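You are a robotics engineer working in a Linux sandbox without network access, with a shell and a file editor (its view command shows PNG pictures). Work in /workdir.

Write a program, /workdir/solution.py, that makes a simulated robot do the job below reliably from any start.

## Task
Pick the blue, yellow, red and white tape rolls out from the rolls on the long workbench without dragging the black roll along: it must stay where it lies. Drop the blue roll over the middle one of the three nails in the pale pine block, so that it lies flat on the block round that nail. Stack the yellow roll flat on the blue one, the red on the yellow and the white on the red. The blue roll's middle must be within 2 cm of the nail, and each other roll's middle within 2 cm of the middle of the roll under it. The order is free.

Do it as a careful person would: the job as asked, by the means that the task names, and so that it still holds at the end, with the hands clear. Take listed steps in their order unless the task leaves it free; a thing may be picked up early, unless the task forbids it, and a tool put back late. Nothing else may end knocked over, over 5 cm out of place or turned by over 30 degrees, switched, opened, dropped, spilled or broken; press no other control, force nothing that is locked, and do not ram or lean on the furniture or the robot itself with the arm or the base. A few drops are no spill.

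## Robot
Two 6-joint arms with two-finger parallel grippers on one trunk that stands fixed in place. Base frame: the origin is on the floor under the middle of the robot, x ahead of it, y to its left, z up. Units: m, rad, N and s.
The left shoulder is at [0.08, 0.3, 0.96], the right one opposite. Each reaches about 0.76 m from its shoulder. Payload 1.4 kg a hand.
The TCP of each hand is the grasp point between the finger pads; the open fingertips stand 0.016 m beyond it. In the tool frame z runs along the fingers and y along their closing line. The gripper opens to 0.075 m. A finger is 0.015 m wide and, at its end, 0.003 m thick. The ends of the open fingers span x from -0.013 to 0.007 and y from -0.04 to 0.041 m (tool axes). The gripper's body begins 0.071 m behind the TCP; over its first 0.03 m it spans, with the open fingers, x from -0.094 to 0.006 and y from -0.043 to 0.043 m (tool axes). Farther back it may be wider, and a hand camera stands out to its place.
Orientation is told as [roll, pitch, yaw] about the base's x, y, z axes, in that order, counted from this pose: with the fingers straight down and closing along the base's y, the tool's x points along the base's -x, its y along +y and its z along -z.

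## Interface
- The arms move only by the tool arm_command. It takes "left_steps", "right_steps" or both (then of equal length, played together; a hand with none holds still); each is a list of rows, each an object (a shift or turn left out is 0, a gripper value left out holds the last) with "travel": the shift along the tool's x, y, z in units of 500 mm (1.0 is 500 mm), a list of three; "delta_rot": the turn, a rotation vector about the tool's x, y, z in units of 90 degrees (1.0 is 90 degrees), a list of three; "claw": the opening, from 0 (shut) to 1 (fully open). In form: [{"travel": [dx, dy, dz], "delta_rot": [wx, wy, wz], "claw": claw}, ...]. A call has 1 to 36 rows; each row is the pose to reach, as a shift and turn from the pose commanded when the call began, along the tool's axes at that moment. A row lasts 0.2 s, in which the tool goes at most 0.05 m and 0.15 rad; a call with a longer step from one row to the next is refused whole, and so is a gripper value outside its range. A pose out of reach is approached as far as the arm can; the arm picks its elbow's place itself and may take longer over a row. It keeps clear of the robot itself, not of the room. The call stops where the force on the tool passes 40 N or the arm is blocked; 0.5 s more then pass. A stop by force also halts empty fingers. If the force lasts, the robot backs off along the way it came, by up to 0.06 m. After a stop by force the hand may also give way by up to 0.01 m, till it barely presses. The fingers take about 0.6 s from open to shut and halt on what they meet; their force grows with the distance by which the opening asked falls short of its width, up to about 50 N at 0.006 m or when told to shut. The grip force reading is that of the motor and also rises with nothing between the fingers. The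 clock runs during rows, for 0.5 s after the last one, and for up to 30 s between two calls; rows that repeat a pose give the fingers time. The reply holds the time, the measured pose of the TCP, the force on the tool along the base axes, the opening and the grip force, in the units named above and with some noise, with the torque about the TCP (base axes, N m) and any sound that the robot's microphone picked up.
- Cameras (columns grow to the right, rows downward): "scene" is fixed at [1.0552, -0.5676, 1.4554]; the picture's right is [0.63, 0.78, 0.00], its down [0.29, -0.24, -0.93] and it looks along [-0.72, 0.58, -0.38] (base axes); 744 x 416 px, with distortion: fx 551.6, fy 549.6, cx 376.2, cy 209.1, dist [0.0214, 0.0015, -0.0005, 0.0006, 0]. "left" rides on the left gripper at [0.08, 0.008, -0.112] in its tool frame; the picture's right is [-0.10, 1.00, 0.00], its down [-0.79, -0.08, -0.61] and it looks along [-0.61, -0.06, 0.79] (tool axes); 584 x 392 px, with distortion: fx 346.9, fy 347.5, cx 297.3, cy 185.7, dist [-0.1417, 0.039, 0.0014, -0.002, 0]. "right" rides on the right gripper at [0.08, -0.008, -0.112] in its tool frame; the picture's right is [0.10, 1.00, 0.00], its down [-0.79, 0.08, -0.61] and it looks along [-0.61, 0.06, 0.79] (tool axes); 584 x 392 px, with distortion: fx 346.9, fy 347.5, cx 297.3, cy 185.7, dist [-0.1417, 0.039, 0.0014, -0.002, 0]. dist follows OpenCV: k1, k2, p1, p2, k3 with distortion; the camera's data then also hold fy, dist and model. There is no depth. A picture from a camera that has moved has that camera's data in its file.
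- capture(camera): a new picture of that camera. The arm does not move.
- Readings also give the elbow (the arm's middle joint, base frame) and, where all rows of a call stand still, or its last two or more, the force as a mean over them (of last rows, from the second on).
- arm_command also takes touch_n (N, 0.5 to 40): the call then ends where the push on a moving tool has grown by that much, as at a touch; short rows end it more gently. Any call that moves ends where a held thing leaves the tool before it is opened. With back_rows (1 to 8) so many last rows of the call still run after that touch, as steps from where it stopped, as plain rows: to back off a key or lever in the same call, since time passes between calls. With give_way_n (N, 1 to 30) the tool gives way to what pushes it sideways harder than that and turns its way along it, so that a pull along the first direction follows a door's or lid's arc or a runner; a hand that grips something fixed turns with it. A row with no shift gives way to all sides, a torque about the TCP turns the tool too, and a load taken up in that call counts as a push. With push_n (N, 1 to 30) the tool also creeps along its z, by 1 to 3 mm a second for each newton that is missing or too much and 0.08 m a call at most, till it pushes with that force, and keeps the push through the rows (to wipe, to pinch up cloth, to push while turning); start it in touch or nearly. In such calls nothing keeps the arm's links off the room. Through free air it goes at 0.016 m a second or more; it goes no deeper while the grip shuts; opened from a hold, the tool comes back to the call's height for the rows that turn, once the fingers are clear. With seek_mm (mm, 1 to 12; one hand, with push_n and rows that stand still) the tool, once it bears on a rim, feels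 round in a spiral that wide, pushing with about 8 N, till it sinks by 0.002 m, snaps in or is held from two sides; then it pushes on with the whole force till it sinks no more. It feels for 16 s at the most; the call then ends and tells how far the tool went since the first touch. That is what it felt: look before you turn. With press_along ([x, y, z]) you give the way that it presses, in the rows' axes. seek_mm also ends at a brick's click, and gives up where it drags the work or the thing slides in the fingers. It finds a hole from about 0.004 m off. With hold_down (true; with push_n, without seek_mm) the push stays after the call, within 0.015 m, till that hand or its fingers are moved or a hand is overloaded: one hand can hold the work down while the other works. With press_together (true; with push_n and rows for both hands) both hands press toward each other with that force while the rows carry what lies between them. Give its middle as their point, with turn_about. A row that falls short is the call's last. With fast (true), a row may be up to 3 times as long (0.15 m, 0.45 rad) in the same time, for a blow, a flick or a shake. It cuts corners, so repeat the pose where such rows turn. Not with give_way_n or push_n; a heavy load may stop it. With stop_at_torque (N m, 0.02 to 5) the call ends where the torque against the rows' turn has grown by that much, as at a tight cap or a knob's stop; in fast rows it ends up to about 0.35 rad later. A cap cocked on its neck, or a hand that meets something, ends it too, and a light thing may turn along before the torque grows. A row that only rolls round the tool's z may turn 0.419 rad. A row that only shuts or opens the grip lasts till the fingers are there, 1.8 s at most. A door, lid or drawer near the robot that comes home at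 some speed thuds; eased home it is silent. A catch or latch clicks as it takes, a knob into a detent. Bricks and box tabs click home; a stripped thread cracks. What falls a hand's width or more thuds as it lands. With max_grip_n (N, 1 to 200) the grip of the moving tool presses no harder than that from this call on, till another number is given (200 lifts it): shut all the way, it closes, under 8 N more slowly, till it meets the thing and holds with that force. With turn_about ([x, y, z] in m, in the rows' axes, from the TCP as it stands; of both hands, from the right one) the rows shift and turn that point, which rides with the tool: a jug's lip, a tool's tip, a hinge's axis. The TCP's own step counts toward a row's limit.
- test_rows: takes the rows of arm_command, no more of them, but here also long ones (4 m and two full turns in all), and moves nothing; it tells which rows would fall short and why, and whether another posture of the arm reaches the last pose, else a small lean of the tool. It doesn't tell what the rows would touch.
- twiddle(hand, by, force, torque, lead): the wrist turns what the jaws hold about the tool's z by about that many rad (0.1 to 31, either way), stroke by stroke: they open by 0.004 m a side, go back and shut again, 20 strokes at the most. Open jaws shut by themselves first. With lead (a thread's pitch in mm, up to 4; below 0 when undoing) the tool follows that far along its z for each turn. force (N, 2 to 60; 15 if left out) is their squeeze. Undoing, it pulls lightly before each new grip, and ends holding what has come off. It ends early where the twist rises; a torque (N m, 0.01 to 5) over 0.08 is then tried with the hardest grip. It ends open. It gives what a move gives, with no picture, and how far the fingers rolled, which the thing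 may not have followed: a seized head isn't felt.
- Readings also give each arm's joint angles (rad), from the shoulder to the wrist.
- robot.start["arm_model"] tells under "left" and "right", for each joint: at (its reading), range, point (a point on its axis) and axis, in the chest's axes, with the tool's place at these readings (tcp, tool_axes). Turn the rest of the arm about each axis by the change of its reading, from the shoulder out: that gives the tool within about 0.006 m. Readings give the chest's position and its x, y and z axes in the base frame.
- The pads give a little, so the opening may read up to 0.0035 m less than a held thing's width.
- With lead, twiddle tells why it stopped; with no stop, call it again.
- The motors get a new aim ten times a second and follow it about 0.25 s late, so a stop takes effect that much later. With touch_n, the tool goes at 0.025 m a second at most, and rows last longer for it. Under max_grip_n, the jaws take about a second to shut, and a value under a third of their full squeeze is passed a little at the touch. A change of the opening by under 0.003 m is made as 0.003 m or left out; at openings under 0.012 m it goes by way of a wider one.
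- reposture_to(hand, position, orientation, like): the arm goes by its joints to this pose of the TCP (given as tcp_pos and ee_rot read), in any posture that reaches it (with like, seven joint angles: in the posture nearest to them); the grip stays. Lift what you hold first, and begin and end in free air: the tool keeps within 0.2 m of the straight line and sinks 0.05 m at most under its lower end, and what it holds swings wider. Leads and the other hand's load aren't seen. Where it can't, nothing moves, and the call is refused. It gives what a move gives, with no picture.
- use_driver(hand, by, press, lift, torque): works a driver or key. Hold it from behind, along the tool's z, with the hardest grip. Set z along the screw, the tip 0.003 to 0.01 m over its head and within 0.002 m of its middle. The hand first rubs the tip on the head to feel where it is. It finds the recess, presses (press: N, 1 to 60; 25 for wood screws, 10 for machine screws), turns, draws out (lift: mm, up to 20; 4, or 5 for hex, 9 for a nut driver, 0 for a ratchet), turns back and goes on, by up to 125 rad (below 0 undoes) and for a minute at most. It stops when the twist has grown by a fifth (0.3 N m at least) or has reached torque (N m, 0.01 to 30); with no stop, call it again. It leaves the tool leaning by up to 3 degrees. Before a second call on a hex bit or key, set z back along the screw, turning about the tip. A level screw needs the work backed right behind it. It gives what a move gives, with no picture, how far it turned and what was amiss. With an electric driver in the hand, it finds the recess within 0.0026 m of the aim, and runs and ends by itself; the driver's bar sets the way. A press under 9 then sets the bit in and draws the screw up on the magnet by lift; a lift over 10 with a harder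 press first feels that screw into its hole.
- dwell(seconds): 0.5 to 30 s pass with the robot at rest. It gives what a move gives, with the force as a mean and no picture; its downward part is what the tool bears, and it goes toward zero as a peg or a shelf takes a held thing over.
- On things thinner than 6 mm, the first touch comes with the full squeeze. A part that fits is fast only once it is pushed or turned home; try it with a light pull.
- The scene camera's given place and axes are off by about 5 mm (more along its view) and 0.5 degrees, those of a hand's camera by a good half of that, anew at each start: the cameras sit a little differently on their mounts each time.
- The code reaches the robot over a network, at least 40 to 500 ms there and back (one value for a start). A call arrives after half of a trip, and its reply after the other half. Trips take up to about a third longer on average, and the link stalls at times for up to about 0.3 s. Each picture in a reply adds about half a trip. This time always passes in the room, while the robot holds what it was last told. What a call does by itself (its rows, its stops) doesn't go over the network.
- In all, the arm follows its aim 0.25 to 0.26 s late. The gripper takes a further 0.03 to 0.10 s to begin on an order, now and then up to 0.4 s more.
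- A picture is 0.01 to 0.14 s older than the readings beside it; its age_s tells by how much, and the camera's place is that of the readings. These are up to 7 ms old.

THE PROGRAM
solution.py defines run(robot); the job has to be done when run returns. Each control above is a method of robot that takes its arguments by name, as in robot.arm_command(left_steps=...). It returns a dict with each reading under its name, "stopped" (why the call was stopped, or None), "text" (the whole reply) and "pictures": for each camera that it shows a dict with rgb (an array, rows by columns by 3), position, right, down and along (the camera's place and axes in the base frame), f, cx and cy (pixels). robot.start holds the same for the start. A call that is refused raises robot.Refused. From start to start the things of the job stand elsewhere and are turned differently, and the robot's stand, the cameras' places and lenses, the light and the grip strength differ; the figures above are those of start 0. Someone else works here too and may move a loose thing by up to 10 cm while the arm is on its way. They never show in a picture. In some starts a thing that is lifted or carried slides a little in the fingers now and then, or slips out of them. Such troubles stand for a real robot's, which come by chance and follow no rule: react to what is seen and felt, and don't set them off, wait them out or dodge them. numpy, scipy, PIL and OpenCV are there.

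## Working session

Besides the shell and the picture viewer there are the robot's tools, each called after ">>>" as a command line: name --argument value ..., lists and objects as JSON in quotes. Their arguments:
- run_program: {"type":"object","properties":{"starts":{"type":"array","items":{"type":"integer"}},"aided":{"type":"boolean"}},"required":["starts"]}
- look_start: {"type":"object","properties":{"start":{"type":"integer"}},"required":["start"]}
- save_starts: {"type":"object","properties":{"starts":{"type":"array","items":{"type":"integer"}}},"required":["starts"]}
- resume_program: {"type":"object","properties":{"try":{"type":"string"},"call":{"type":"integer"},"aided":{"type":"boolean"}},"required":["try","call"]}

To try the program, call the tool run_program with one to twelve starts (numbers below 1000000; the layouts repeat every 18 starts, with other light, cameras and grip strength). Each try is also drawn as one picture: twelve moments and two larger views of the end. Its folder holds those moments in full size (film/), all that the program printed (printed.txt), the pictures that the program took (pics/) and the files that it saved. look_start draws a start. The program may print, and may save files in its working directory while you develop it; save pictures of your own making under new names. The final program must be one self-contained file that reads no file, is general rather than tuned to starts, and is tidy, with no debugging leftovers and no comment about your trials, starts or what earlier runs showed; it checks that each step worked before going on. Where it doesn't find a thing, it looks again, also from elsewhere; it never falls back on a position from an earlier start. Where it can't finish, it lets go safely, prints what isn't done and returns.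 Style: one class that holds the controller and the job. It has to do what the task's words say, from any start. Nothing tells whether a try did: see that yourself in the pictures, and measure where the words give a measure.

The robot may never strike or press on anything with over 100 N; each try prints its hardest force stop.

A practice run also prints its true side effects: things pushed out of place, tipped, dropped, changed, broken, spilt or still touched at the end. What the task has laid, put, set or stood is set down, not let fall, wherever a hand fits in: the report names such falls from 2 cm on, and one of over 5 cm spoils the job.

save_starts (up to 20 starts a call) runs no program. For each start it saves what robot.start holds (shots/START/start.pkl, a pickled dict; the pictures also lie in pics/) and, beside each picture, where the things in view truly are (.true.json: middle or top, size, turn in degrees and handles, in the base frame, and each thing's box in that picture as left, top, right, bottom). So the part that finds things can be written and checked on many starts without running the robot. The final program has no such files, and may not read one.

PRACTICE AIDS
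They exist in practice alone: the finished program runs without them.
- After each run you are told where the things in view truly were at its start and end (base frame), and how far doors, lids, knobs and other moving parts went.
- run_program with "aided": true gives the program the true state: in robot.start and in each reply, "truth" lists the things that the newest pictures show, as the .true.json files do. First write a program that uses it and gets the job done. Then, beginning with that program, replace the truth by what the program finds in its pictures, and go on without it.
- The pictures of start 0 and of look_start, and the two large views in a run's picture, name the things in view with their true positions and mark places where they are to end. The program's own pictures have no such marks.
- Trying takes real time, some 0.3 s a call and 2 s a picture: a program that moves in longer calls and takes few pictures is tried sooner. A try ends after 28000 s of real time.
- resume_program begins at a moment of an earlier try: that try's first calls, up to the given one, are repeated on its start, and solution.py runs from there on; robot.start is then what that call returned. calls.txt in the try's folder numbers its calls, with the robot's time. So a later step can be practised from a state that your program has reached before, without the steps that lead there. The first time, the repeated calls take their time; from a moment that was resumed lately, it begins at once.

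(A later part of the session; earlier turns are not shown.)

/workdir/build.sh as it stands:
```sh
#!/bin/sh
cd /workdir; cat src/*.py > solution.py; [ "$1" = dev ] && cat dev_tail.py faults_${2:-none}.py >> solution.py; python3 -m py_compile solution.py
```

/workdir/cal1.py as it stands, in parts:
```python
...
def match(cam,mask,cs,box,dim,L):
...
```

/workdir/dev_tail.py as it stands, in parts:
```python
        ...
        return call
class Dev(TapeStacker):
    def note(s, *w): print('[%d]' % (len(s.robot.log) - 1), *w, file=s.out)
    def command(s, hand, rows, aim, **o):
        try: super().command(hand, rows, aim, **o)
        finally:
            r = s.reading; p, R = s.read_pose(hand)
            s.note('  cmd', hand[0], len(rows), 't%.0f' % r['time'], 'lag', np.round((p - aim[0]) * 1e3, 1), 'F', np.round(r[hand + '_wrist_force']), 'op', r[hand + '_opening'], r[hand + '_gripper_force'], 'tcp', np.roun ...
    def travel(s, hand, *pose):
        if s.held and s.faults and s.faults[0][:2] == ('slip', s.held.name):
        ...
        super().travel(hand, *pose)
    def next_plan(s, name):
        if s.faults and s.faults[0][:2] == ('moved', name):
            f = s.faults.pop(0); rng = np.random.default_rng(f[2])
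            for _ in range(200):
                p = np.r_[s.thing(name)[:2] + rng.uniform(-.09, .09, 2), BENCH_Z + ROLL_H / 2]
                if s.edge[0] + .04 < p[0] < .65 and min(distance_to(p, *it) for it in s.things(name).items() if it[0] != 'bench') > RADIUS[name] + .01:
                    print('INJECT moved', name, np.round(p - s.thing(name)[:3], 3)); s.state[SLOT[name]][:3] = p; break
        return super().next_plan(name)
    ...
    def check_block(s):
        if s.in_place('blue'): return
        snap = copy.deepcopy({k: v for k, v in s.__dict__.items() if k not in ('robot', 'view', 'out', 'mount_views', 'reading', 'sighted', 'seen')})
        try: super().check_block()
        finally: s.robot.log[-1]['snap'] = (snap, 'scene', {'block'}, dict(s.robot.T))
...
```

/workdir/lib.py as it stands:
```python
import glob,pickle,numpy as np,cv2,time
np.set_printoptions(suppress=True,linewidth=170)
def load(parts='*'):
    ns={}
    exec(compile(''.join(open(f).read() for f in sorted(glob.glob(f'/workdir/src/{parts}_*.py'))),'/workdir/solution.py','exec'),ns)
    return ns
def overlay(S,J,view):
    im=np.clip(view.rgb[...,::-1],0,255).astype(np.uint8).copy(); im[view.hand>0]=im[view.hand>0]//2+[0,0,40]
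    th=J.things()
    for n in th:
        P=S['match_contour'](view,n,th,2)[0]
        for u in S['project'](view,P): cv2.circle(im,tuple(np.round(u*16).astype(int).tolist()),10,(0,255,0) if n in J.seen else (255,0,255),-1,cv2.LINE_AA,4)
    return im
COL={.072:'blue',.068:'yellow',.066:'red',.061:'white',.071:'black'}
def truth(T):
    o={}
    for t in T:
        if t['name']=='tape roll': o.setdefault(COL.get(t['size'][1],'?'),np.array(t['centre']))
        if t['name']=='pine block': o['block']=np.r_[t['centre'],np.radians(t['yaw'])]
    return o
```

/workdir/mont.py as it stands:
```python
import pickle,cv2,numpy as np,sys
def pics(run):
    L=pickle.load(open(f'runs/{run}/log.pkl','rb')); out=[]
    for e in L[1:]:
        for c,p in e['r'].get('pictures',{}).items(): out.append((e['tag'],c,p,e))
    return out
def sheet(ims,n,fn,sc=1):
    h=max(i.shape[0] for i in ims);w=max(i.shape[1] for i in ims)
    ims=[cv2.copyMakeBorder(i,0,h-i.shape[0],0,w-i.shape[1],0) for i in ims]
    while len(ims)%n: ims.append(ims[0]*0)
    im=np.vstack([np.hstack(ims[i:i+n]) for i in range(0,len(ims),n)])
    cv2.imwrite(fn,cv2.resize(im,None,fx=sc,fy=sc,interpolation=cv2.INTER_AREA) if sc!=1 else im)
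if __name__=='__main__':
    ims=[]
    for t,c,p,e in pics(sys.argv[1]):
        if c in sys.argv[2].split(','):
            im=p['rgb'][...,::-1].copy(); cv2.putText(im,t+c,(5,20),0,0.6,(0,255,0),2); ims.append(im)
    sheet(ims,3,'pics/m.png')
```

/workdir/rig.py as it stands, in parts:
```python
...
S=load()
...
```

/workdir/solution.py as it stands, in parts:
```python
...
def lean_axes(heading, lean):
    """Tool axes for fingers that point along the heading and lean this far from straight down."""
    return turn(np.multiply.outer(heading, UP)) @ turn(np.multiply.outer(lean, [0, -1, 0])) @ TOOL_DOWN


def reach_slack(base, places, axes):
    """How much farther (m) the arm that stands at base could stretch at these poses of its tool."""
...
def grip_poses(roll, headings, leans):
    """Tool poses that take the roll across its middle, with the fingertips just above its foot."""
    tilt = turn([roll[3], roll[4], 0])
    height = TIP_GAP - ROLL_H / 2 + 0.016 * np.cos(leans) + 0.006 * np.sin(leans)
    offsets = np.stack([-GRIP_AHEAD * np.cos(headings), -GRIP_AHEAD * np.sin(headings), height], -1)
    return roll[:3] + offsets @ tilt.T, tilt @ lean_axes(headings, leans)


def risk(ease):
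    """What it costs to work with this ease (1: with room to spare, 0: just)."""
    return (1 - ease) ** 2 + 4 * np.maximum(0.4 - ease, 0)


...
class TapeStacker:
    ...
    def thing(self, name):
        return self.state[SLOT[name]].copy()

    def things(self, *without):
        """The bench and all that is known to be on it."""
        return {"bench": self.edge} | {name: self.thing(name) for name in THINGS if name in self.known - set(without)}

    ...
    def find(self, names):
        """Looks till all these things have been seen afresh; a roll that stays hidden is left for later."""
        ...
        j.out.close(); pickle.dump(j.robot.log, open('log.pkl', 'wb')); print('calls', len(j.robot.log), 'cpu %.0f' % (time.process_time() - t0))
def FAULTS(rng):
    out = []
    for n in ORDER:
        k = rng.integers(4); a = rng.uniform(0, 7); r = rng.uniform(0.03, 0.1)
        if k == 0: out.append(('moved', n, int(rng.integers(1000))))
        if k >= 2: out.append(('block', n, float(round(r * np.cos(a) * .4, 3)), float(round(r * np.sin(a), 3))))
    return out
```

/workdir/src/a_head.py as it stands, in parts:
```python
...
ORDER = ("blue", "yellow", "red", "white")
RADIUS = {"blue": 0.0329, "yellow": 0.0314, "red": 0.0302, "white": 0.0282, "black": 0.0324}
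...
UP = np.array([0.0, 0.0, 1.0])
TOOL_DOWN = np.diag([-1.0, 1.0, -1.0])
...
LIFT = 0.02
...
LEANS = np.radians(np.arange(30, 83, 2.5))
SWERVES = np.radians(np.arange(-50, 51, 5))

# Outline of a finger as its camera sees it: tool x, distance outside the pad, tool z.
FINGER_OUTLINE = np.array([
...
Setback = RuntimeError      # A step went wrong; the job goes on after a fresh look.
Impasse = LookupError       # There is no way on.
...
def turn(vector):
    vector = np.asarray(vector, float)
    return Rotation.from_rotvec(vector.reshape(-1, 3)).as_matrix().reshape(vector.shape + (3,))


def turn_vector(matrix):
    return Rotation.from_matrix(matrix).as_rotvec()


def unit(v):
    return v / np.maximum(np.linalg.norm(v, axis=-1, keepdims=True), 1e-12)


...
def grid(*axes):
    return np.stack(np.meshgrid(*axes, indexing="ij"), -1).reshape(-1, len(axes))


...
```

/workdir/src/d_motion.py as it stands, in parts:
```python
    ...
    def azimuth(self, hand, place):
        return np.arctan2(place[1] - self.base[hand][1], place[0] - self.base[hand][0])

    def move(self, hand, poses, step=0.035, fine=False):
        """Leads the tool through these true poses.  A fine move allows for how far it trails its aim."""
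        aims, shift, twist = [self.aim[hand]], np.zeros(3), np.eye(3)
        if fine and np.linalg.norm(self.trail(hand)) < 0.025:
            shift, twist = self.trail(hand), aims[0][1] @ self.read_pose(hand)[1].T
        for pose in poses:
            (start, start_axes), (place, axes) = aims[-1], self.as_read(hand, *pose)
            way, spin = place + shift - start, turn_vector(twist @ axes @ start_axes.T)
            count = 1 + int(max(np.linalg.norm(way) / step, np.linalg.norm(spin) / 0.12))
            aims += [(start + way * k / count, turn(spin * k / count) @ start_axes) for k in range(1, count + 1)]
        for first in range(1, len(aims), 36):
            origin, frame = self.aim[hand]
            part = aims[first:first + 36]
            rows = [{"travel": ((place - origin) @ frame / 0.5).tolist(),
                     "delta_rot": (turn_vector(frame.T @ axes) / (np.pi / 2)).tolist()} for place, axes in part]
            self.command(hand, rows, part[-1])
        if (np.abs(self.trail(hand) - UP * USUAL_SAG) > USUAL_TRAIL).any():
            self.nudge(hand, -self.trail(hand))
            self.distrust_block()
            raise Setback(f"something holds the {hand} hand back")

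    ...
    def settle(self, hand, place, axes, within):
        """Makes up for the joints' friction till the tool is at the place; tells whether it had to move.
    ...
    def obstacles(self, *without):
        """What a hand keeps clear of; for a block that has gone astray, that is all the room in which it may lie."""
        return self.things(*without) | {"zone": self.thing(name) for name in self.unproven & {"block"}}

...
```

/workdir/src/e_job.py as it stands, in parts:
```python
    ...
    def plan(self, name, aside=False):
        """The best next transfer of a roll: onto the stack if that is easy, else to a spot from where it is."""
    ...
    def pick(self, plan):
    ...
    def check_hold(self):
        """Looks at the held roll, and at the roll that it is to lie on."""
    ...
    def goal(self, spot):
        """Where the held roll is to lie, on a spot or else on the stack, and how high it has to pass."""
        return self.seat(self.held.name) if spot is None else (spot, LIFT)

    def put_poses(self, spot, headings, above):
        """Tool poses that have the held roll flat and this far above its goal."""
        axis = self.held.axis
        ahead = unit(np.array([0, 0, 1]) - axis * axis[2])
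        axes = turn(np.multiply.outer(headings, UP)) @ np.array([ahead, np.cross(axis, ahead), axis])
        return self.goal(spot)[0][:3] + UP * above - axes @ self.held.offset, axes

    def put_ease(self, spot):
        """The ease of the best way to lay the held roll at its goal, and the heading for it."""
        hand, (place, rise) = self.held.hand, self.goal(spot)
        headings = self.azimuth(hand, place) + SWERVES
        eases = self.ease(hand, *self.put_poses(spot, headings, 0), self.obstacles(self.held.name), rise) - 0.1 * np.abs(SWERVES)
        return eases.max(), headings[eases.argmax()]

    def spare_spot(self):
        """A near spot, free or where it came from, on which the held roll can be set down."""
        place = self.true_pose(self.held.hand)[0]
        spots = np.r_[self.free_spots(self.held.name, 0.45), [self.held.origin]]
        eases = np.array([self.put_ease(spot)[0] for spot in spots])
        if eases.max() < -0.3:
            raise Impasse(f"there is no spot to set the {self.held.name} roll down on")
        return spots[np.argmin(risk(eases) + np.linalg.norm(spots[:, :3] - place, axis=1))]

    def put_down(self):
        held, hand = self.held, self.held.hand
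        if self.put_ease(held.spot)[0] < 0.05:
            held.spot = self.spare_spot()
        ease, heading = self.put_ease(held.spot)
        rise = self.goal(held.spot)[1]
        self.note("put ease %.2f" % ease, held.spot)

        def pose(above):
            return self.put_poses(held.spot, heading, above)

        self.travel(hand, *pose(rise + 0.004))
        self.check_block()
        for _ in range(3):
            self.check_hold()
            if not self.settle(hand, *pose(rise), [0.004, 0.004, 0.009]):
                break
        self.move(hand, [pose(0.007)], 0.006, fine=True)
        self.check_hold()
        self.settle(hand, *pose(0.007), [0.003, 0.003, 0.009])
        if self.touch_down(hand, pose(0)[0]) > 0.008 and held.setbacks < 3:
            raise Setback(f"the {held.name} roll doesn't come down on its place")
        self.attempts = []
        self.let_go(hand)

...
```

```bash
cd /workdir; n=$(grep -n "out of reach" runs/022_start554/notes.txt|head -1|cut -d: -f1); sed -n "$((n-25)),$((n+15))p" runs/022_start554/notes.txt | cut -c1-200; echo; tail -30 runs/022_start523/notes.txt | cut -c1-200; grep -n -i "out of reach" runs/022_start523/calls.txt | head -3
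```

```text
[195]    err blo[1 5 0] blu[0 5 3] yel[3 6 0] red[5 8 0] whi[3 7 1] bla[1 6 1] cam [-1.4 -1.  -1. ] [4. 8. 3.]
[196]   cmd l 4 t246 lag [-4.1 -1.1 -2.3] F [-8. -1. -2.] op 0.0747 0.1 tcp [0.5253 0.3788 0.9677] 
[197] look l whi:u100/100/78 bla:u100/100/92
[197]    err blo[1 5 0] blu[0 5 3] yel[3 6 0] red[5 8 0] whi[4 6 1] bla[1 6 1] cam [-1.3 -1.  -1. ] [4. 7. 3.]
[198]   cmd l 6 t248 lag [-3.5 -1.1 -0.5] F [-3. -2.  0.] op 0.0747 0.0 tcp [0.5511 0.3838 0.9513] 
[199] look l whi:u100/100/74 bla:u100/69/83
[199]    err blo[1 5 0] blu[0 5 3] yel[3 6 0] red[5 8 0] whi[3 6 1] bla[1 6 1] cam [-1.3 -1.  -1. ] [5. 7. 3.]
[199] miss [-2.7 -0.4 -0.7]
[200]   cmd l 2 t250 lag [-0.9 -0.6  1.6] F [-4. -1.  0.] op 0.0601 7.8 tcp [0.5539 0.3843 0.9536] 
[201]   cmd l 1 t251 lag [-0.8 -0.6  1.6] F [-2. -1.  1.] op 0.0595 58.3 tcp [0.554  0.3843 0.9536] 
[202]   cmd l 4 t253 lag [ -2.6  -0.6 -12.1] F [-0. -0. -3.] op 0.0595 58.7 tcp [0.5522 0.3843 0.963 ] 
[203] look l whi:u100/100/69,e79/100/71 bla:u100/69/91
[203]    err blo[1 6 0] blu[0 5 3] yel[3 7 0] red[4 8 0] whi[2 6 1] bla[1 6 1] cam [-1.2 -1.  -1. ] [4. 8. 3.]
[203]    held [11.5  0.   7.1] tilt [-0.4  1.7] true [   0.549    0.378    0.948 -175.       1.   ]
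[203] put ease 1.00 None
[203] travel left 21 room 0.025 slack 0.023
[204]   cmd l 20 t258 lag [-2.1  5.2 -1.8] F [-10.   8.  -7.] op 0.0521 55.7 tcp [0.5678 0.0317 1.0839] 
[205] look l whi:u100/100/25,e57/100/29,s68/100/88 red:u100/44/86
[205]    err blo[1 6 0] blu[0 6 3] yel[3 7 0] red[5 8 0] whi[5 9 0] bla[1 7 1] cam [-1.2 -0.9 -0.8] [7. 8. 2.]
[205]    held [19.4 -0.9  3.8] tilt [ 1.4 -9. ] true [  0.559   0.026   1.065 130.      9.   ]
[206]   cmd l 1 t259 lag [0.2 3.8 1.7] F [-9.  6. -5.] op 0.0521 56.2 tcp [0.5799 0.0269 1.0865] 
[207] look l whi:u100/100/85 red:u100/49/89
[207]    err blo[1 6 0] blu[0 5 3] yel[3 7 0] red[4 8 0] whi[5 8 0] bla[1 7 1] cam [-1.2 -0.9 -0.7] [7. 7. 2.]
[207]    held [19.3 -0.9  3.8] tilt [ 1.1 -9.8] true [  0.568   0.021   1.068 130.     10.   ]
[209]   cmd l 2 t262 lag [-0.3  1.8  4.8] F [-3.  2. -1.] op 0.0521 56.4 tcp [0.5791 0.0234 1.0827] 
[209] SETBACK the left arm was stopped: out of reach
[210]   cmd l 2 t263 lag [0. 0. 0.] F [-2.  1. -1.] op 0.0521 56.1 tcp [0.5791 0.0234 1.0827] 
[212]   cmd l 2 t267 lag [ 0.4 -0.3 -9.3] F [-2.  1. -1.] op 0.0518 56.0 tcp [0.5754 0.0253 1.0891] 
[212] SETBACK the left arm was stopped: out of reach
[213]   cmd l 2 t268 lag [0.  0.  0.1] F [-2.  2.  0.] op 0.0518 56.2 tcp [0.5754 0.0253 1.0892] 
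[215]   cmd l 2 t271 lag [ 1.2 -1.1 -6.4] F [-2.  1.  2.] op 0.0518 56.5 tcp [0.5725 0.0264 1.0984] 
[215] SETBACK the left arm was stopped: out of reach
[216]   cmd l 2 t272 lag [0.1 0.  0. ] F [-2.  1.  1.] op 0.0518 56.5 tcp [0.5726 0.0264 1.0984] 
[218]   cmd l 2 t276 lag [  2.4  -1.  -14.3] F [-1.  1.  2.] op 0.0518 55.9 tcp [0.5707 0.0276 1.0998] 
[218] SETBACK the left arm was stopped: out of reach
[219]   cmd l 2 t276 lag [0. 0. 0.] F [-1.  0.  0.] op 0.0518 55.6 tcp [0.5707 0.0276 1.0998] 
[221]   cmd l 2 t280 lag [  3.1  -0.8 -16.4] F [-0. -0. -0.] op 0.0518 55.8 tcp [0.5696 0.029  1.0991] 
[221] SETBACK the left arm was stopped: out of reach
[222]   cmd l 2 t281 lag [0. 0. 0.] F [-1.  0.  0.] op 0.0518 55.2 tcp [0.5696 0.029  1.0991] 
[224]   cmd l 2 t285 lag [  1.5  -1.2 -17.5] F [-1. -0. -1.] op 0.0518 56.1 tcp [0.5669 0.03   1.0974] 
[224] SETBACK the left arm was stopped: out of reach

[164]   cmd l 2 t251 lag [-2.   0.3 10.6] F [-7.  4. -4.] op 0.0685 51.5 tcp [0.5519 0.1867 1.0371] 
[164] put ease 0.91 [0.5611638  0.19222724 0.97801081 0.         0.        ]
[164] travel left 3 room 0.037 slack 0.033
[165]   cmd l 2 t252 lag [-2.3 -2.  10.5] F [-7.  4. -5.] op 0.0685 52.2 tcp [0.5553 0.1871 1.0212] 
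[166] scene 1.90 1.90 [-0.  0. -1.  0.] [-0.  0. -1.  0.]
[167] look l blu:u100/100/47,e97/100/54,s100/100/63 yel:u100/76/90 red:u100/41/96 bla:u100/40/77
[167]    err blo[2 3 0] blu[ 4  7 -1] yel[2 4 1] red[3 4 1] whi[2 4 1] bla[2 4 1] cam [ 1.2  0.6 -1.2] [ 0.  3. -2.]
[167]    held [ 2.3  1.2 13.3] tilt [-1.2  0.8] true [   0.561    0.184    1.012 -129.       0.   ]
[168]   cmd l 1 t254 lag [-1.2 -3.1  1.6] F [ 7. -4.  2.] op 0.0685 52.3 tcp [0.5572 0.1858 1.0027] 
[169] look l blu:u100/100/64,e99/100/64 yel:u100/100/83 bla:u100/48/81 red:u100/41/96 whi:u100/31/87
[169]    err blo[2 3 0] blu[ 4  7 -2] yel[2 3 1] red[2 3 1] whi[1 3 1] bla[2 4 1] cam [ 1.3  0.6 -1.1] [ 0.  2. -3.]
[169]    held [ 2.   1.4 14.8] tilt [-1.   2.9] true [   0.56     0.185    0.992 -129.       1.   ]
[170]   cmd l 2 t255 lag [ 0.2 -0.3  2. ] F [ 4. -3.  2.] op 0.0685 51.6 tcp [0.5551 0.1875 0.9959] 
[171] look l blu:u100/100/65,e97/100/65 yel:u100/87/78 bla:u100/48/77 whi:u100/39/77 red:u100/38/95
[171]    err blo[2 3 0] blu[ 5 10 -2] yel[2 5 1] red[3 5 1] whi[2 5 1] bla[2 5 1] cam [ 1.2  0.9 -1. ] [ 2.  6. -3.]
[171]    held [ 1.6  1.5 15.6] tilt [-0.3  0.6] true [   0.559    0.19     0.987 -128.       2.   ]
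[172]   cmd l 1 t256 lag [-0.9  0.1  2. ] F [-4.  3. -3.] op 0.0685 52.2 tcp [0.5537 0.1858 0.9962] 
[172] gap [-0.7 -1.8 -7.5]
[173]   cmd l 1 t257 lag [ 0.2 -0.5  7.7] F [ 4. -2.  1.] op 0.0685 52.2 tcp [0.5548 0.1852 0.9969] 
[173] gap [-1.8 -1.2 -8.2]
[174]   cmd l 1 t258 lag [-0.3 -0.1  6.8] F [ 1. -0. -1.] op 0.0685 52.6 tcp [0.5543 0.1856 0.991 ] 
[174] gap [-1.3 -1.6 -2.3]
[175]   cmd l 1 t259 lag [ 0.2 -0.6  7.6] F [ 1. -1.  1.] op 0.0685 52.1 tcp [0.5548 0.1851 0.9895] 
[175] gap [-1.8 -1.1 -0.8]
[176]   cmd l 2 t260 lag [ 0.3 -0.4  6.3] F [ 5. -2.  1.] op 0.075 0.1 tcp [0.5549 0.1853 0.9882] 
[177]   cmd l 8 t262 lag [-0.4 -0.2 -0.9] F [-3.  3. -6.] op 0.075 0.1 tcp [0.5165 0.1561 1.0249] 
[178] look l blu:u100/100/81 yel:u100/50/92 red:u100/47/97 bla:u100/46/85 whi:u100/39/81
[178]    err blo[2 3 0] blu[2 6 1] yel[3 6 1] red[3 6 1] whi[2 6 1] bla[2 6 1] cam [ 1.3  1.  -0.9] [ 2.  6. -3.]
[178] travel left 12 room 0.035 slack 0.043
[179]   cmd l 11 t265 lag [-1.1 -1.1  2.7] F [-0. -2. -4.] op 0.075 0.1 tcp [0.3789 0.2989 1.1128] 
```

```bash
cd /workdir; cat rig.py; cat > t_or.py <<'E'
import pickle,sys,numpy as np
np.set_printoptions(suppress=True,linewidth=200,precision=4)
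import importlib.util
sys.path.insert(0,'.')
import solution as S
from scipy.spatial.transform import Rotation
for run,idx in (('runs/022_start523',[30,31,33,34,36,37]),('runs/022_start554',[204,206,208,209,211,212])):
    log=pickle.load(open(run+'/log.pkl','rb'))
    st=log[0]['r']
    joints=st['arm_model']['left']['point']; base=np.r_[joints[0][:2],joints[1][2]]+st['chest position']
    print(st['arm_model']['left']['range'])
    for i in idx:
        r=log[i]['r']
        ax=Rotation.from_euler('xyz',r['left_ee_rot']).as_matrix()@S.TOOL_DOWN; p=np.array(r['left_tcp_pos'])
        print(i,log[i]['f'],r['left_joint angles'],'slack',S.reach_slack(base,p,ax), 'lean',np.degrees(np.arccos(-ax[2,2])))
        t=r['text']; k=t.find('out of reach')
        if k>=0: print('    ',t[max(0,k-200):k+300].replace('\n',' | '))
E
python3 t_or.py
```

```text
from lib import *
from mont import sheet
import copy,sys,os
S=load()
def getlog(run):
    d=sorted(glob.glob(f'/workdir/runs/{run}*'))[-1];return pickle.load(open(d+'/log.pkl','rb'))
class Fake:
    def __init__(s,r):
        s.r=r
        if os.environ.get('CAST'):
            g=np.exp(np.array(eval(os.environ['CAST'])));s.r=dict(r,pictures={c:dict(p,rgb=np.clip(p['rgb']*g,0,255).astype(np.uint8)) for c,p in r['pictures'].items()})
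    def capture(s,camera): return s.r
def restore(L,i):
    snap,cam,seek,T=L[i]['snap'];J=S['TapeStacker'](type('R',(),dict(start=L[0]['r']))());J.__dict__.update(copy.deepcopy(snap))
    J.last_view={c:(e,J.read_pose(c)[1]) for c,e in J.__dict__.pop("last_eye",{}).items()} if "last_eye" in snap else J.last_view
    if os.environ.get('CAST'): g=np.array(eval(os.environ['CAST']));J.wood={c:w+[g[0]-g[1],g[2]-g[1],g[1]] for c,w in J.wood.items()}
    J.mount_views={h:[0,0,0] for h in S['HANDS']};J.robot=Fake(L[i]['r'])
    J.reading=next(L[k]['r'] for k in range(i,-1,-1) if L[k]['f']!='capture')
    return J,cam,seek,T
def detail(J,cam,name,z=2.5):
    v=J.view;im=np.ascontiguousarray(J.robot.r['pictures'][cam]['rgb'][...,::-1]);th=J.things()
    zoom=np.clip(0.15/np.linalg.norm(th[name][:3]-v.eye),1,2.5)
    P,N,f,w=S['match_contour'](v,name,th,2,zoom);w=w/(1+(f/.8)**2);U=S['project'](v,P)
    u=S['project'](v,th[name][:3]);h=np.array([120,80]) if z==2.5 else (np.array([300,200])/z).astype(int);o=np.clip(u,h,v.size-h).astype(int)-h
    im=cv2.resize(im[o[1]:o[1]+2*h[1],o[0]:o[0]+2*h[0]],(600,400),interpolation=cv2.INTER_CUBIC)
    for a,ww in zip(U,w): cv2.circle(im,tuple(np.round(((a-o+.5)*z-.5)*16).astype(int).tolist()),28,(0,int(255*min(1,2*ww)),int(255*min(1,2-2*ww))),-1,cv2.LINE_AA,4)
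    cv2.putText(im,'%s %.2f n%d'%(name,w.mean() if len(w) else 0,len(w)),(5,392),0,.7,(255,255,0),2);return im
[[-2.58309, 3.01942], [-1.53589, 2.05949], [0.0, 0.0], [0.03491, 3.05433], [-1.53589, 1.53589], [0.03491, 3.10669], [-2.05949, 2.05949]]
30 arm_command [0.602, 0.963, 0.0, 0.316, 0.969, 1.627, 0.003] slack -0.0006503186699169383 lean 51.28461842209567
     .1] | left_ft_torque: [-0.01, -0.05, 0.04] | left_opening: 0.0688 | left_gripper_force: 52.9 | left_joint angles: [0.602, 0.963, 0.0, 0.316, 0.969, 1.627, 0.003] | left_elbow: [0.2549, 0.166, 1.1111] | left hand out of reach, approached as far as the arm can: row 14 (row 14: the arm is stretched; short by 0.006 m and 0.0 rad) | right_tcp_pos: [0.3831, -0.3, 1.1132] | right_ee_rot: [-0.033, -0.506, 0.037] | right_wrist_force: [-1.0, 1.5, -1.7] | right_ft_torque: [0.0, -0.05, -0.08] | right_opening: 0.075 | right_gripper
31 dwell [0.602, 0.963, 0.0, 0.316, 0.969, 1.627, 0.003] slack -0.0007313827845576437 lean 51.28461842209568
33 arm_command [0.602, 0.981, 0.0, 0.265, 1.004, 1.627, 0.003] slack -0.0006919435441640198 lean 51.170281801641764
     0.0] | left_ft_torque: [-0.04, -0.07, 0.0] | left_opening: 0.0688 | left_gripper_force: 52.8 | left_joint angles: [0.602, 0.981, 0.0, 0.265, 1.004, 1.627, 0.003] | left_elbow: [0.2569, 0.164, 1.1069] | left hand out of reach, approached as far as the arm can: row 1 (row 1: the arm is stretched; short by 0.005 m and 0.0 rad) | right_tcp_pos: [0.3834, -0.3002, 1.1132] | right_ee_rot: [-0.033, -0.506, 0.037] | right_wrist_force: [-0.8, 0.6, -1.9] | right_ft_torque: [-0.04, -0.05, -0.06] | right_opening: 0.075 | right_grip
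34 dwell [0.602, 0.981, 0.0, 0.265, 1.004, 1.627, 0.003] slack -0.0007943948254146571 lean 51.170281801641764
36 arm_command [0.604, 0.983, 0.0, 0.26, 1.021, 1.627, 0.003] slack -0.0009424769910605368 lean 50.36994879228328
     0.8] | left_ft_torque: [-0.04, -0.07, 0.03] | left_opening: 0.0688 | left_gripper_force: 52.6 | left_joint angles: [0.604, 0.983, 0.0, 0.26, 1.021, 1.627, 0.003] | left_elbow: [0.2569, 0.164, 1.1069] | left hand out of reach, approached as far as the arm can: row 2 (row 2: the arm is stretched; short by 0.009 m and 0.0 rad) | right_tcp_pos: [0.3834, -0.3002, 1.1133] | right_ee_rot: [-0.033, -0.508, 0.037] | right_wrist_force: [-1.8, 0.0, -1.3] | right_ft_torque: [-0.01, -0.03, -0.05] | right_opening: 0.075 | right_grip
37 dwell [0.604, 0.983, 0.0, 0.26, 1.021, 1.627, 0.003] slack -0.0006150232804696953 lean 50.48427953622666
[[-2.58309, 3.01942], [-1.53589, 2.05949], [0.0, 0.0], [0.03491, 3.05433], [-1.53589, 1.53589], [0.03491, 3.10669], [-2.05949, 2.05949]]
204 arm_command [0.513, 0.616, 0.0, 0.86, 0.724, 1.618, 0.014] slack 0.023362843423795132 lean 53.93169462095306
206 arm_command [0.513, 0.672, 0.0, 0.764, 0.75, 1.618, 0.014] slack 0.016403236284735834 lean 54.78843726179384
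208 arm_command [0.511, 0.88, 0.0, 0.356, 1.038, 1.606, 0.077] slack -0.0001549772442062114 lean 49.689140566610455
     2.6] | left_ft_torque: [-0.04, -0.07, -0.08] | left_opening: 0.0521 | left_gripper_force: 55.9 | left_joint angles: [0.511, 0.88, 0.0, 0.356, 1.038, 1.606, 0.077] | left_elbow: [0.255, 0.1909, 1.128] | left hand out of reach, approached as far as the arm can: row 2 (row 2: the arm can't take that pose from this posture; short by 0.003 m and 0.07 rad) | right_tcp_pos: [0.3795, -0.3019, 1.1089] | right_ee_rot: [0.035, -0.513, -0.049] | right_wrist_force: [1.3, 0.7, 1.7] | right_ft_torque: [-0.03, 0.0, -0.08] | right_op
209 dwell [0.51, 0.899, 0.0, 0.307, 1.059, 1.604, 0.075] slack -0.0007643505775034587 lean 50.27135259162313
211 arm_command [0.51, 0.897, 0.0, 0.283, 1.087, 1.604, 0.075] slack -0.0007533862450953555 lean 50.09995541742757
     0.8] | left_ft_torque: [0.02, -0.06, -0.03] | left_opening: 0.0518 | left_gripper_force: 56.5 | left_joint angles: [0.51, 0.897, 0.0, 0.283, 1.087, 1.604, 0.075] | left_elbow: [0.2581, 0.1898, 1.125] | left hand out of reach, approached as far as the arm can: row 2 (row 2: the arm can't take that pose from this posture; short by 0.01 m and 0.0 rad) | right_tcp_pos: [0.3794, -0.3019, 1.1088] | right_ee_rot: [0.035, -0.513, -0.049] | right_wrist_force: [2.3, -0.2, 1.4] | right_ft_torque: [-0.02, 0.0, -0.04] | right_ope
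212 dwell [0.51, 0.897, 0.0, 0.279, 1.087, 1.604, 0.075] slack -0.001305163140322807 lean 50.27135259162313
```

```bash
cd /workdir; cat > t_grip.py <<'E'
import glob,re,sys,numpy as np
rows=[]
for d in sorted(glob.glob('runs/%s_start*'%sys.argv[1])):
    try: L=open(d+'/notes.txt').read().split('\n')
    except: continue
    cur=None;op=None;miss=None
    for l in L:
        m=re.match(r'\[(\d+)\] plan (\w+) (\w+) \[\s*([-\d.]+)\s+([-\d.]+)\s*\]',l)
        if m: cur=dict(run=d[5:],i=int(m[1]),name=m[2],hand=m[3],lean=float(m[4]),held=[],ops=[]);rows.append(cur)
        m=re.search(r' op ([\d.]+) ([\d.]+)',l)
        if m: op=float(m[1])
        m=re.search(r'\] miss \[(.*?)\]',l)
        if m and cur: cur['miss']=np.array(m[1].split(),float)
        m=re.search(r'held \[(.*?)\] tilt \[(.*?)\]',l)
        if m and cur: cur['held'].append(np.r_[np.array(m[1].split(),float),np.array(m[2].split(),float)]);cur['ops'].append(op)
out=[]
for r in rows:
    if not r['held']: continue
    L=np.radians(r['lean']);H=np.array(r['held'])
    ahead=-H[:,0]*np.cos(L)+H[:,2]*np.sin(L);down=H[:,0]*np.sin(L)+H[:,2]*np.cos(L)
    ca=16*np.sin(L)-5.8*np.cos(L);cd=16*np.cos(L)+5.8*np.sin(L)
    beh=ca-ahead
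    cover=cd-down+8.5-np.where(beh>0,beh/np.tan(L),-beh*np.tan(L))
    out.append((cover[0],r['run'],r['i'],r['name'],r['lean'],beh[0],cd-down[0]+8.5,r['ops'][0],r['ops'][-1]-r['ops'][0],ahead[-1]-ahead[0],down[-1]-down[0],np.abs(H[:,3:]).max()))
out.sort()
print(len(out))
for o in out[:22]: print('cover %.1f %s [%d] %s lean %.0f behind %.1f depth %.1f op %.4f dop %.4f dahead %.1f ddown %.1f tilt %.1f'%o)
A=np.array([[o[0],*o[4:]] for o in out])
print('cols cover lean behind depth op dop dahead ddown tilt')
np.set_printoptions(suppress=True,precision=4,linewidth=200)
print(np.percentile(A,[0,5,25,50,75,95,100],axis=0))
print('big change')
for o in out:
    if abs(o[8])>0.001 or abs(o[10])>3 or o[11]>6: print('cover %.1f %s [%d] %s lean %.0f behind %.1f depth %.1f op %.4f dop %.4f dahead %.1f ddown %.1f tilt %.1f'%o)
E
python3 t_grip.py '0[12][1-6]'
```

```text
373
cover -17.0 021_start504 [12] yellow lean 53 behind 0.8 depth -16.5 op 0.0622 dop 0.0000 dahead 0.0 ddown 0.0 tilt 0.6
cover -0.9 015_start101 [37] blue lean 50 behind 13.1 depth 10.1 op 0.0628 dop 0.0000 dahead 0.0 ddown 0.0 tilt 0.6
cover -0.7 021_start513 [94] red lean 45 behind 9.5 depth 8.9 op 0.0564 dop 0.0000 dahead -0.8 ddown -0.3 tilt 10.9
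cover 0.5 016_start50 [95] red lean 50 behind 9.1 depth 8.1 op 0.0558 dop 0.0000 dahead 0.1 ddown -0.2 tilt 2.0
cover 1.1 012_start15 [12] blue lean 58 behind 15.8 depth 10.9 op 0.0614 dop 0.0000 dahead -0.7 ddown -0.6 tilt 1.0
cover 1.2 016_start40 [75] red lean 40 behind 8.8 depth 11.7 op 0.0564 dop 0.0000 dahead -0.8 ddown -0.3 tilt 1.4
cover 1.2 011_start5 [104] yellow lean 53 behind 8.8 depth 7.8 op 0.0584 dop -0.0002 dahead -0.4 ddown -0.7 tilt 3.4
cover 1.3 016_start47 [37] blue lean 50 behind 10.7 depth 10.3 op 0.0640 dop 0.0000 dahead -1.0 ddown -0.2 tilt 1.2
cover 1.5 022_start554 [190] white lean 55 behind 10.6 depth 8.9 op 0.0595 dop -0.0077 dahead -7.1 ddown 4.9 tilt 9.8
cover 1.6 011_start1 [100] red lean 53 behind 7.1 depth 6.9 op 0.0560 dop 0.0000 dahead -1.9 ddown -0.1 tilt 3.7
cover 1.6 022_start517 [106] red lean 42 behind 7.4 depth 9.9 op 0.0573 dop 0.0000 dahead -0.1 ddown -0.0 tilt 1.2
cover 1.6 015_start103 [85] red lean 42 behind 8.7 depth 11.3 op 0.0567 dop -0.0003 dahead -0.6 ddown -0.0 tilt 0.4
cover 2.0 014_start777 [108] white lean 50 behind 9.1 depth 9.6 op 0.0542 dop 0.0000 dahead -0.5 ddown -0.0 tilt 1.4
cover 2.3 016_start51 [12] blue lean 58 behind 11.2 depth 9.3 op 0.0634 dop 0.0000 dahead -0.3 ddown -0.1 tilt 1.3
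cover 2.3 013_start108 [56] red lean 45 behind 7.6 depth 9.9 op 0.0562 dop -0.0004 dahead -0.4 ddown -0.1 tilt 1.2
cover 2.4 016_start51 [130] white lean 53 behind 10.2 depth 10.1 op 0.0518 dop 0.0000 dahead -0.3 ddown 0.8 tilt 1.3
cover 2.4 015_start105 [12] blue lean 58 behind 10.3 depth 8.8 op 0.0655 dop 0.0000 dahead 1.4 ddown 0.0 tilt 1.1
cover 2.4 014_start11010 [144] white lean 55 behind 9.2 depth 8.8 op 0.0519 dop 0.0000 dahead -1.0 ddown 0.2 tilt 1.9
cover 2.5 014_start7007 [125] white lean 55 behind 10.3 depth 9.8 op 0.0534 dop 0.0000 dahead -0.3 ddown 0.2 tilt 0.9
cover 2.5 015_start106 [38] yellow lean 55 behind 10.1 depth 9.6 op 0.0605 dop 0.0000 dahead 0.0 ddown 0.0 tilt 0.5
cover 2.6 014_start777 [62] red lean 40 behind 7.9 depth 12.0 op 0.0581 dop 0.0000 dahead -0.2 ddown -0.1 tilt 1.8
cover 2.6 022_start554 [138] red lean 53 behind 9.2 depth 9.6 op 0.0645 dop 0.0000 dahead -0.4 ddown -0.0 tilt 5.4
cols cover lean behind depth op dop dahead ddown tilt
[[-17.0436  30.      -7.5495 -16.4583   0.0517  -0.0077  -7.1034  -5.7664   0.1   ]
 [  2.5182  40.       0.9214   9.0609   0.052   -0.0004  -1.5243  -0.5154   0.5   ]
 [  5.0774  45.       4.2584  10.5876   0.056    0.      -0.495   -0.0984   1.    ]
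 [  7.085   53.       5.9735  11.4788   0.0578   0.      -0.1409   0.       1.3   ]
 [  9.2832  58.       8.1389  12.7426   0.0611   0.       0.2819   0.1378   1.7   ]
 [ 12.5739  65.      10.8843  15.334    0.0683   0.       1.2646   0.7312   3.74  ]
 [ 16.6213  82.      15.8048  20.9564   0.0703   0.0002  11.0162   4.9144  41.9   ]]
big change
cover -0.7 021_start513 [94] red lean 45 behind 9.5 depth 8.9 op 0.0564 dop 0.0000 dahead -0.8 ddown -0.3 tilt 10.9
cover 1.5 022_start554 [190] white lean 55 behind 10.6 depth 8.9 op 0.0595 dop -0.0077 dahead -7.1 ddown 4.9 tilt 9.8
cover 4.5 012_start17 [60] red lean 45 behind 7.0 depth 11.5 op 0.0576 dop -0.0010 dahead -1.8 ddown -0.1 tilt 0.9
cover 6.1 021_start509 [138] white lean 58 behind 7.0 depth 10.5 op 0.0519 dop 0.0000 dahead 0.5 ddown 0.1 tilt 6.8
cover 6.5 021_start101 [43] blue lean 50 behind 5.3 depth 11.0 op 0.0686 dop -0.0062 dahead -6.8 ddown 0.5 tilt 1.0
cover 7.0 021_start504 [182] white lean 60 behind 9.2 depth 12.3 op 0.0581 dop -0.0062 dahead 7.4 ddown 3.0 tilt 4.7
cover 8.0 015_start105 [56] yellow lean 58 behind 5.5 depth 11.4 op 0.0632 dop 0.0000 dahead 0.7 ddown -0.2 tilt 22.8
cover 9.5 012_start5 [95] red lean 72 behind -3.7 depth 21.0 op 0.0560 dop 0.0000 dahead 9.8 ddown -5.8 tilt 5.0
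cover 9.9 015_start103 [57] yellow lean 65 behind 4.8 depth 12.2 op 0.0583 dop -0.0001 dahead 0.4 ddown -0.8 tilt 18.9
cover 10.3 022_start504 [83] yellow lean 42 behind 2.6 depth 13.2 op 0.0661 dop -0.0017 dahead 3.1 ddown 0.6 tilt 1.8
cover 10.3 014_start4016 [55] yellow lean 60 behind 6.6 depth 14.1 op 0.0639 dop -0.0054 dahead 3.4 ddown -0.1 tilt 1.4
cover 10.5 015_start101 [58] blue lean 38 behind -2.2 depth 12.2 op 0.0624 dop -0.0008 dahead 2.5 ddown -2.8 tilt 41.9
```

```bash
cd /workdir; mkdir -p old/src_022 && cp src/*.py old/src_022/; python3 - <<'E'
import re
def sub(f,a,b):
    s=open(f).read(); assert s.count(a)==1,(f,a,s.count(a)); open(f,'w').write(s.replace(a,b))
sub('src/d_motion.py','''        """Leads the tool through these true poses.  A fine move allows for how far it trails its aim."""
''','''        """Leads the tool through these true poses, drawn in where they lie out of reach.

        A fine move allows for how far the tool trails its aim.
        """
''')
sub('src/d_motion.py','''            way, spin = place + shift - start, turn_vector(twist @ axes @ start_axes.T)
''','''            place, axes = place + shift, twist @ axes
            place += unit(self.base[hand] - place) * np.clip(-1.2 * reach_slack(self.base[hand], place, axes), 0, 0.03)
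            way, spin = place - start, turn_vector(axes @ start_axes.T)
''')
sub('src/a_head.py','''SWERVES = np.radians(np.arange(-50, 51, 5))
''','''SWERVES = np.radians(np.arange(-50, 51, 5))
TIPS = np.radians(np.arange(-9, 10, 3))
''')
sub('src/e_job.py','''    def put_poses(self, spot, headings, above):
        """Tool poses that have the held roll flat and this far above its goal."""
        axis = self.held.axis
        ahead = unit(np.array([0, 0, 1]) - axis * axis[2])
        axes = turn(np.multiply.outer(headings, UP)) @ np.array([ahead, np.cross(axis, ahead), axis])
        return self.goal(spot)[0][:3] + UP * above - axes @ self.held.offset, axes

    def put_ease(self, spot):
        """The ease of the best way to lay the held roll at its goal, and the heading for it."""
        hand, (place, rise) = self.held.hand, self.goal(spot)
        headings = self.azimuth(hand, place) + SWERVES
        eases = self.ease(hand, *self.put_poses(spot, headings, 0), self.obstacles(self.held.name), rise) - 0.1 * np.abs(SWERVES)
        return eases.max(), headings[eases.argmax()]
''','''    def put_poses(self, spot, headings, tips, above):
        """Tool poses that have the held roll this far above its goal, flat but for a slight tip."""
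        axis = self.held.axis
        ahead = unit(np.array([0, 0, 1]) - axis * axis[2])
        axes = lean_axes(headings, tips) @ TOOL_DOWN @ np.array([ahead, np.cross(axis, ahead), axis])
        heights = above + RADIUS[self.held.name] * np.abs(tips)
        return self.goal(spot)[0][:3] + np.multiply.outer(heights, UP) - axes @ self.held.offset, axes

    def put_ease(self, spot, headings, tips):
        poses = self.put_poses(spot, headings, tips, 0)
        return self.ease(self.held.hand, *poses, self.obstacles(self.held.name), self.goal(spot)[1])

    def best_put(self, spot):
        """The best way to lay the held roll at its goal: its ease, its heading and its tip."""
        swerves, tips = grid(SWERVES, TIPS).T
        headings = self.azimuth(self.held.hand, self.goal(spot)[0]) + swerves
        eases = self.put_ease(spot, headings, tips) - 0.1 * np.abs(swerves)
        best = np.argmin(risk(eases) + 4 * np.abs(tips))
        return eases[best], headings[best], tips[best]
''')
sub('src/e_job.py','''        eases = np.array([self.put_ease(spot)[0] for spot in spots])
        if eases.max() < -0.3:
            raise Impasse(f"there is no spot to set the {self.held.name} roll down on")
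        return spots[np.argmin(risk(eases) + np.linalg.norm(spots[:, :3] - place, axis=1))]
''','''        eases, _, tips = np.array([self.best_put(spot) for spot in spots]).T
        if eases.max() < -0.3:
            raise Impasse(f"there is no spot to set the {self.held.name} roll down on")
        return spots[np.argmin(risk(eases) + 4 * np.abs(tips) + np.linalg.norm(spots[:, :3] - place, axis=1))]
''')
sub('src/e_job.py','''        if self.put_ease(held.spot)[0] < 0.05:
            held.spot = self.spare_spot()
        ease, heading = self.put_ease(held.spot)
        rise = self.goal(held.spot)[1]
        self.note("put ease %.2f" % ease, held.spot)

        def pose(above):
            return self.put_poses(held.spot, heading, above)

        self.travel(hand, *pose(rise + 0.004))
        self.check_block()
        for _ in range(3):
            self.check_hold()
            if not self.settle(hand, *pose(rise), [0.004, 0.004, 0.009]):
                break
        self.move(hand, [pose(0.007)], 0.006, fine=True)
        self.check_hold()
''','''        if self.best_put(held.spot)[0] < 0.05:
            held.spot = self.spare_spot()
        ease, heading, tip = self.best_put(held.spot)
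        rise = self.goal(held.spot)[1]
        self.note("put ease %.2f tip %.2f" % (ease, tip), held.spot)

        def pose(above):
            return self.put_poses(held.spot, heading, tip, above)

        def check():
            self.check_hold()
            if self.put_ease(held.spot, heading, tip) < min(ease - 0.3, 0.15) and held.setbacks < 3:
                raise Setback(f"the {held.name} roll, as it is held now, can't be laid down that way")

        self.travel(hand, *pose(rise + 0.004))
        self.check_block()
        for _ in range(3):
            check()
            if not self.settle(hand, *pose(rise), [0.004, 0.004, 0.009]):
                break
        self.move(hand, [pose(0.007)], 0.006, fine=True)
        check()
''')
s=open('dev_tail.py').read()
s=s.replace('''    def next_plan(s, name):
''','''    def pick(s, plan):
        f = s.faults[0] if s.faults and s.faults[0][:2] == ('tilt', plan.name) and plan.spot is None else None
        if f:
            s.faults.pop(0)
            for d in f[2] * np.array([1, .8, .6, .4, 0]):
                if s.ease(plan.hand, *grip_poses(s.thing(plan.name), plan.heading, plan.lean + d), s.things(plan.name), LIFT) > .3: break
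            plan.lean += d; print('INJECT tilt', plan.name, d); s.note('INJECT tilt', d)
        super().pick(plan)
        if f: s.held.axis = turn([0, -d * TILT_SIGN, 0]) @ s.held.axis
    def next_plan(s, name):
''')
s=s.replace("class Dev(","TILT_SIGN = -1 if (lean_axes(0, 1.0).T @ UP - turn([0, .1, 0]) @ lean_axes(0, .9).T @ UP).std() > 1e-6 else 1\nclass Dev(")
open('dev_tail.py','w').write(s)
open('faults_tilt.py','w').write('''def FAULTS(rng):
    return [('tilt', n, float(rng.choice([-.3, -.2, -.15, .2]))) for n in ORDER]
''')
E
./build.sh dev tilt; python3 - <<'E'
import solution as S, numpy as np
print(S.TILT_SIGN)
a=S.lean_axes(0,0.8).T@S.UP; d=-0.2
b=S.turn([0,-d*S.TILT_SIGN,0])@a
print(b, S.lean_axes(0,1.0).T@S.UP)
print(S.lean_axes(0.3,0.0)@S.TOOL_DOWN-S.turn(S.UP*0.3))
E
```

```text
1
[-0.84147098  0.         -0.54030231] [-0.84147098  0.         -0.54030231]
[[0. 0. 0.]
 [0. 0. 0.]
 [0. 0. 0.]]
```

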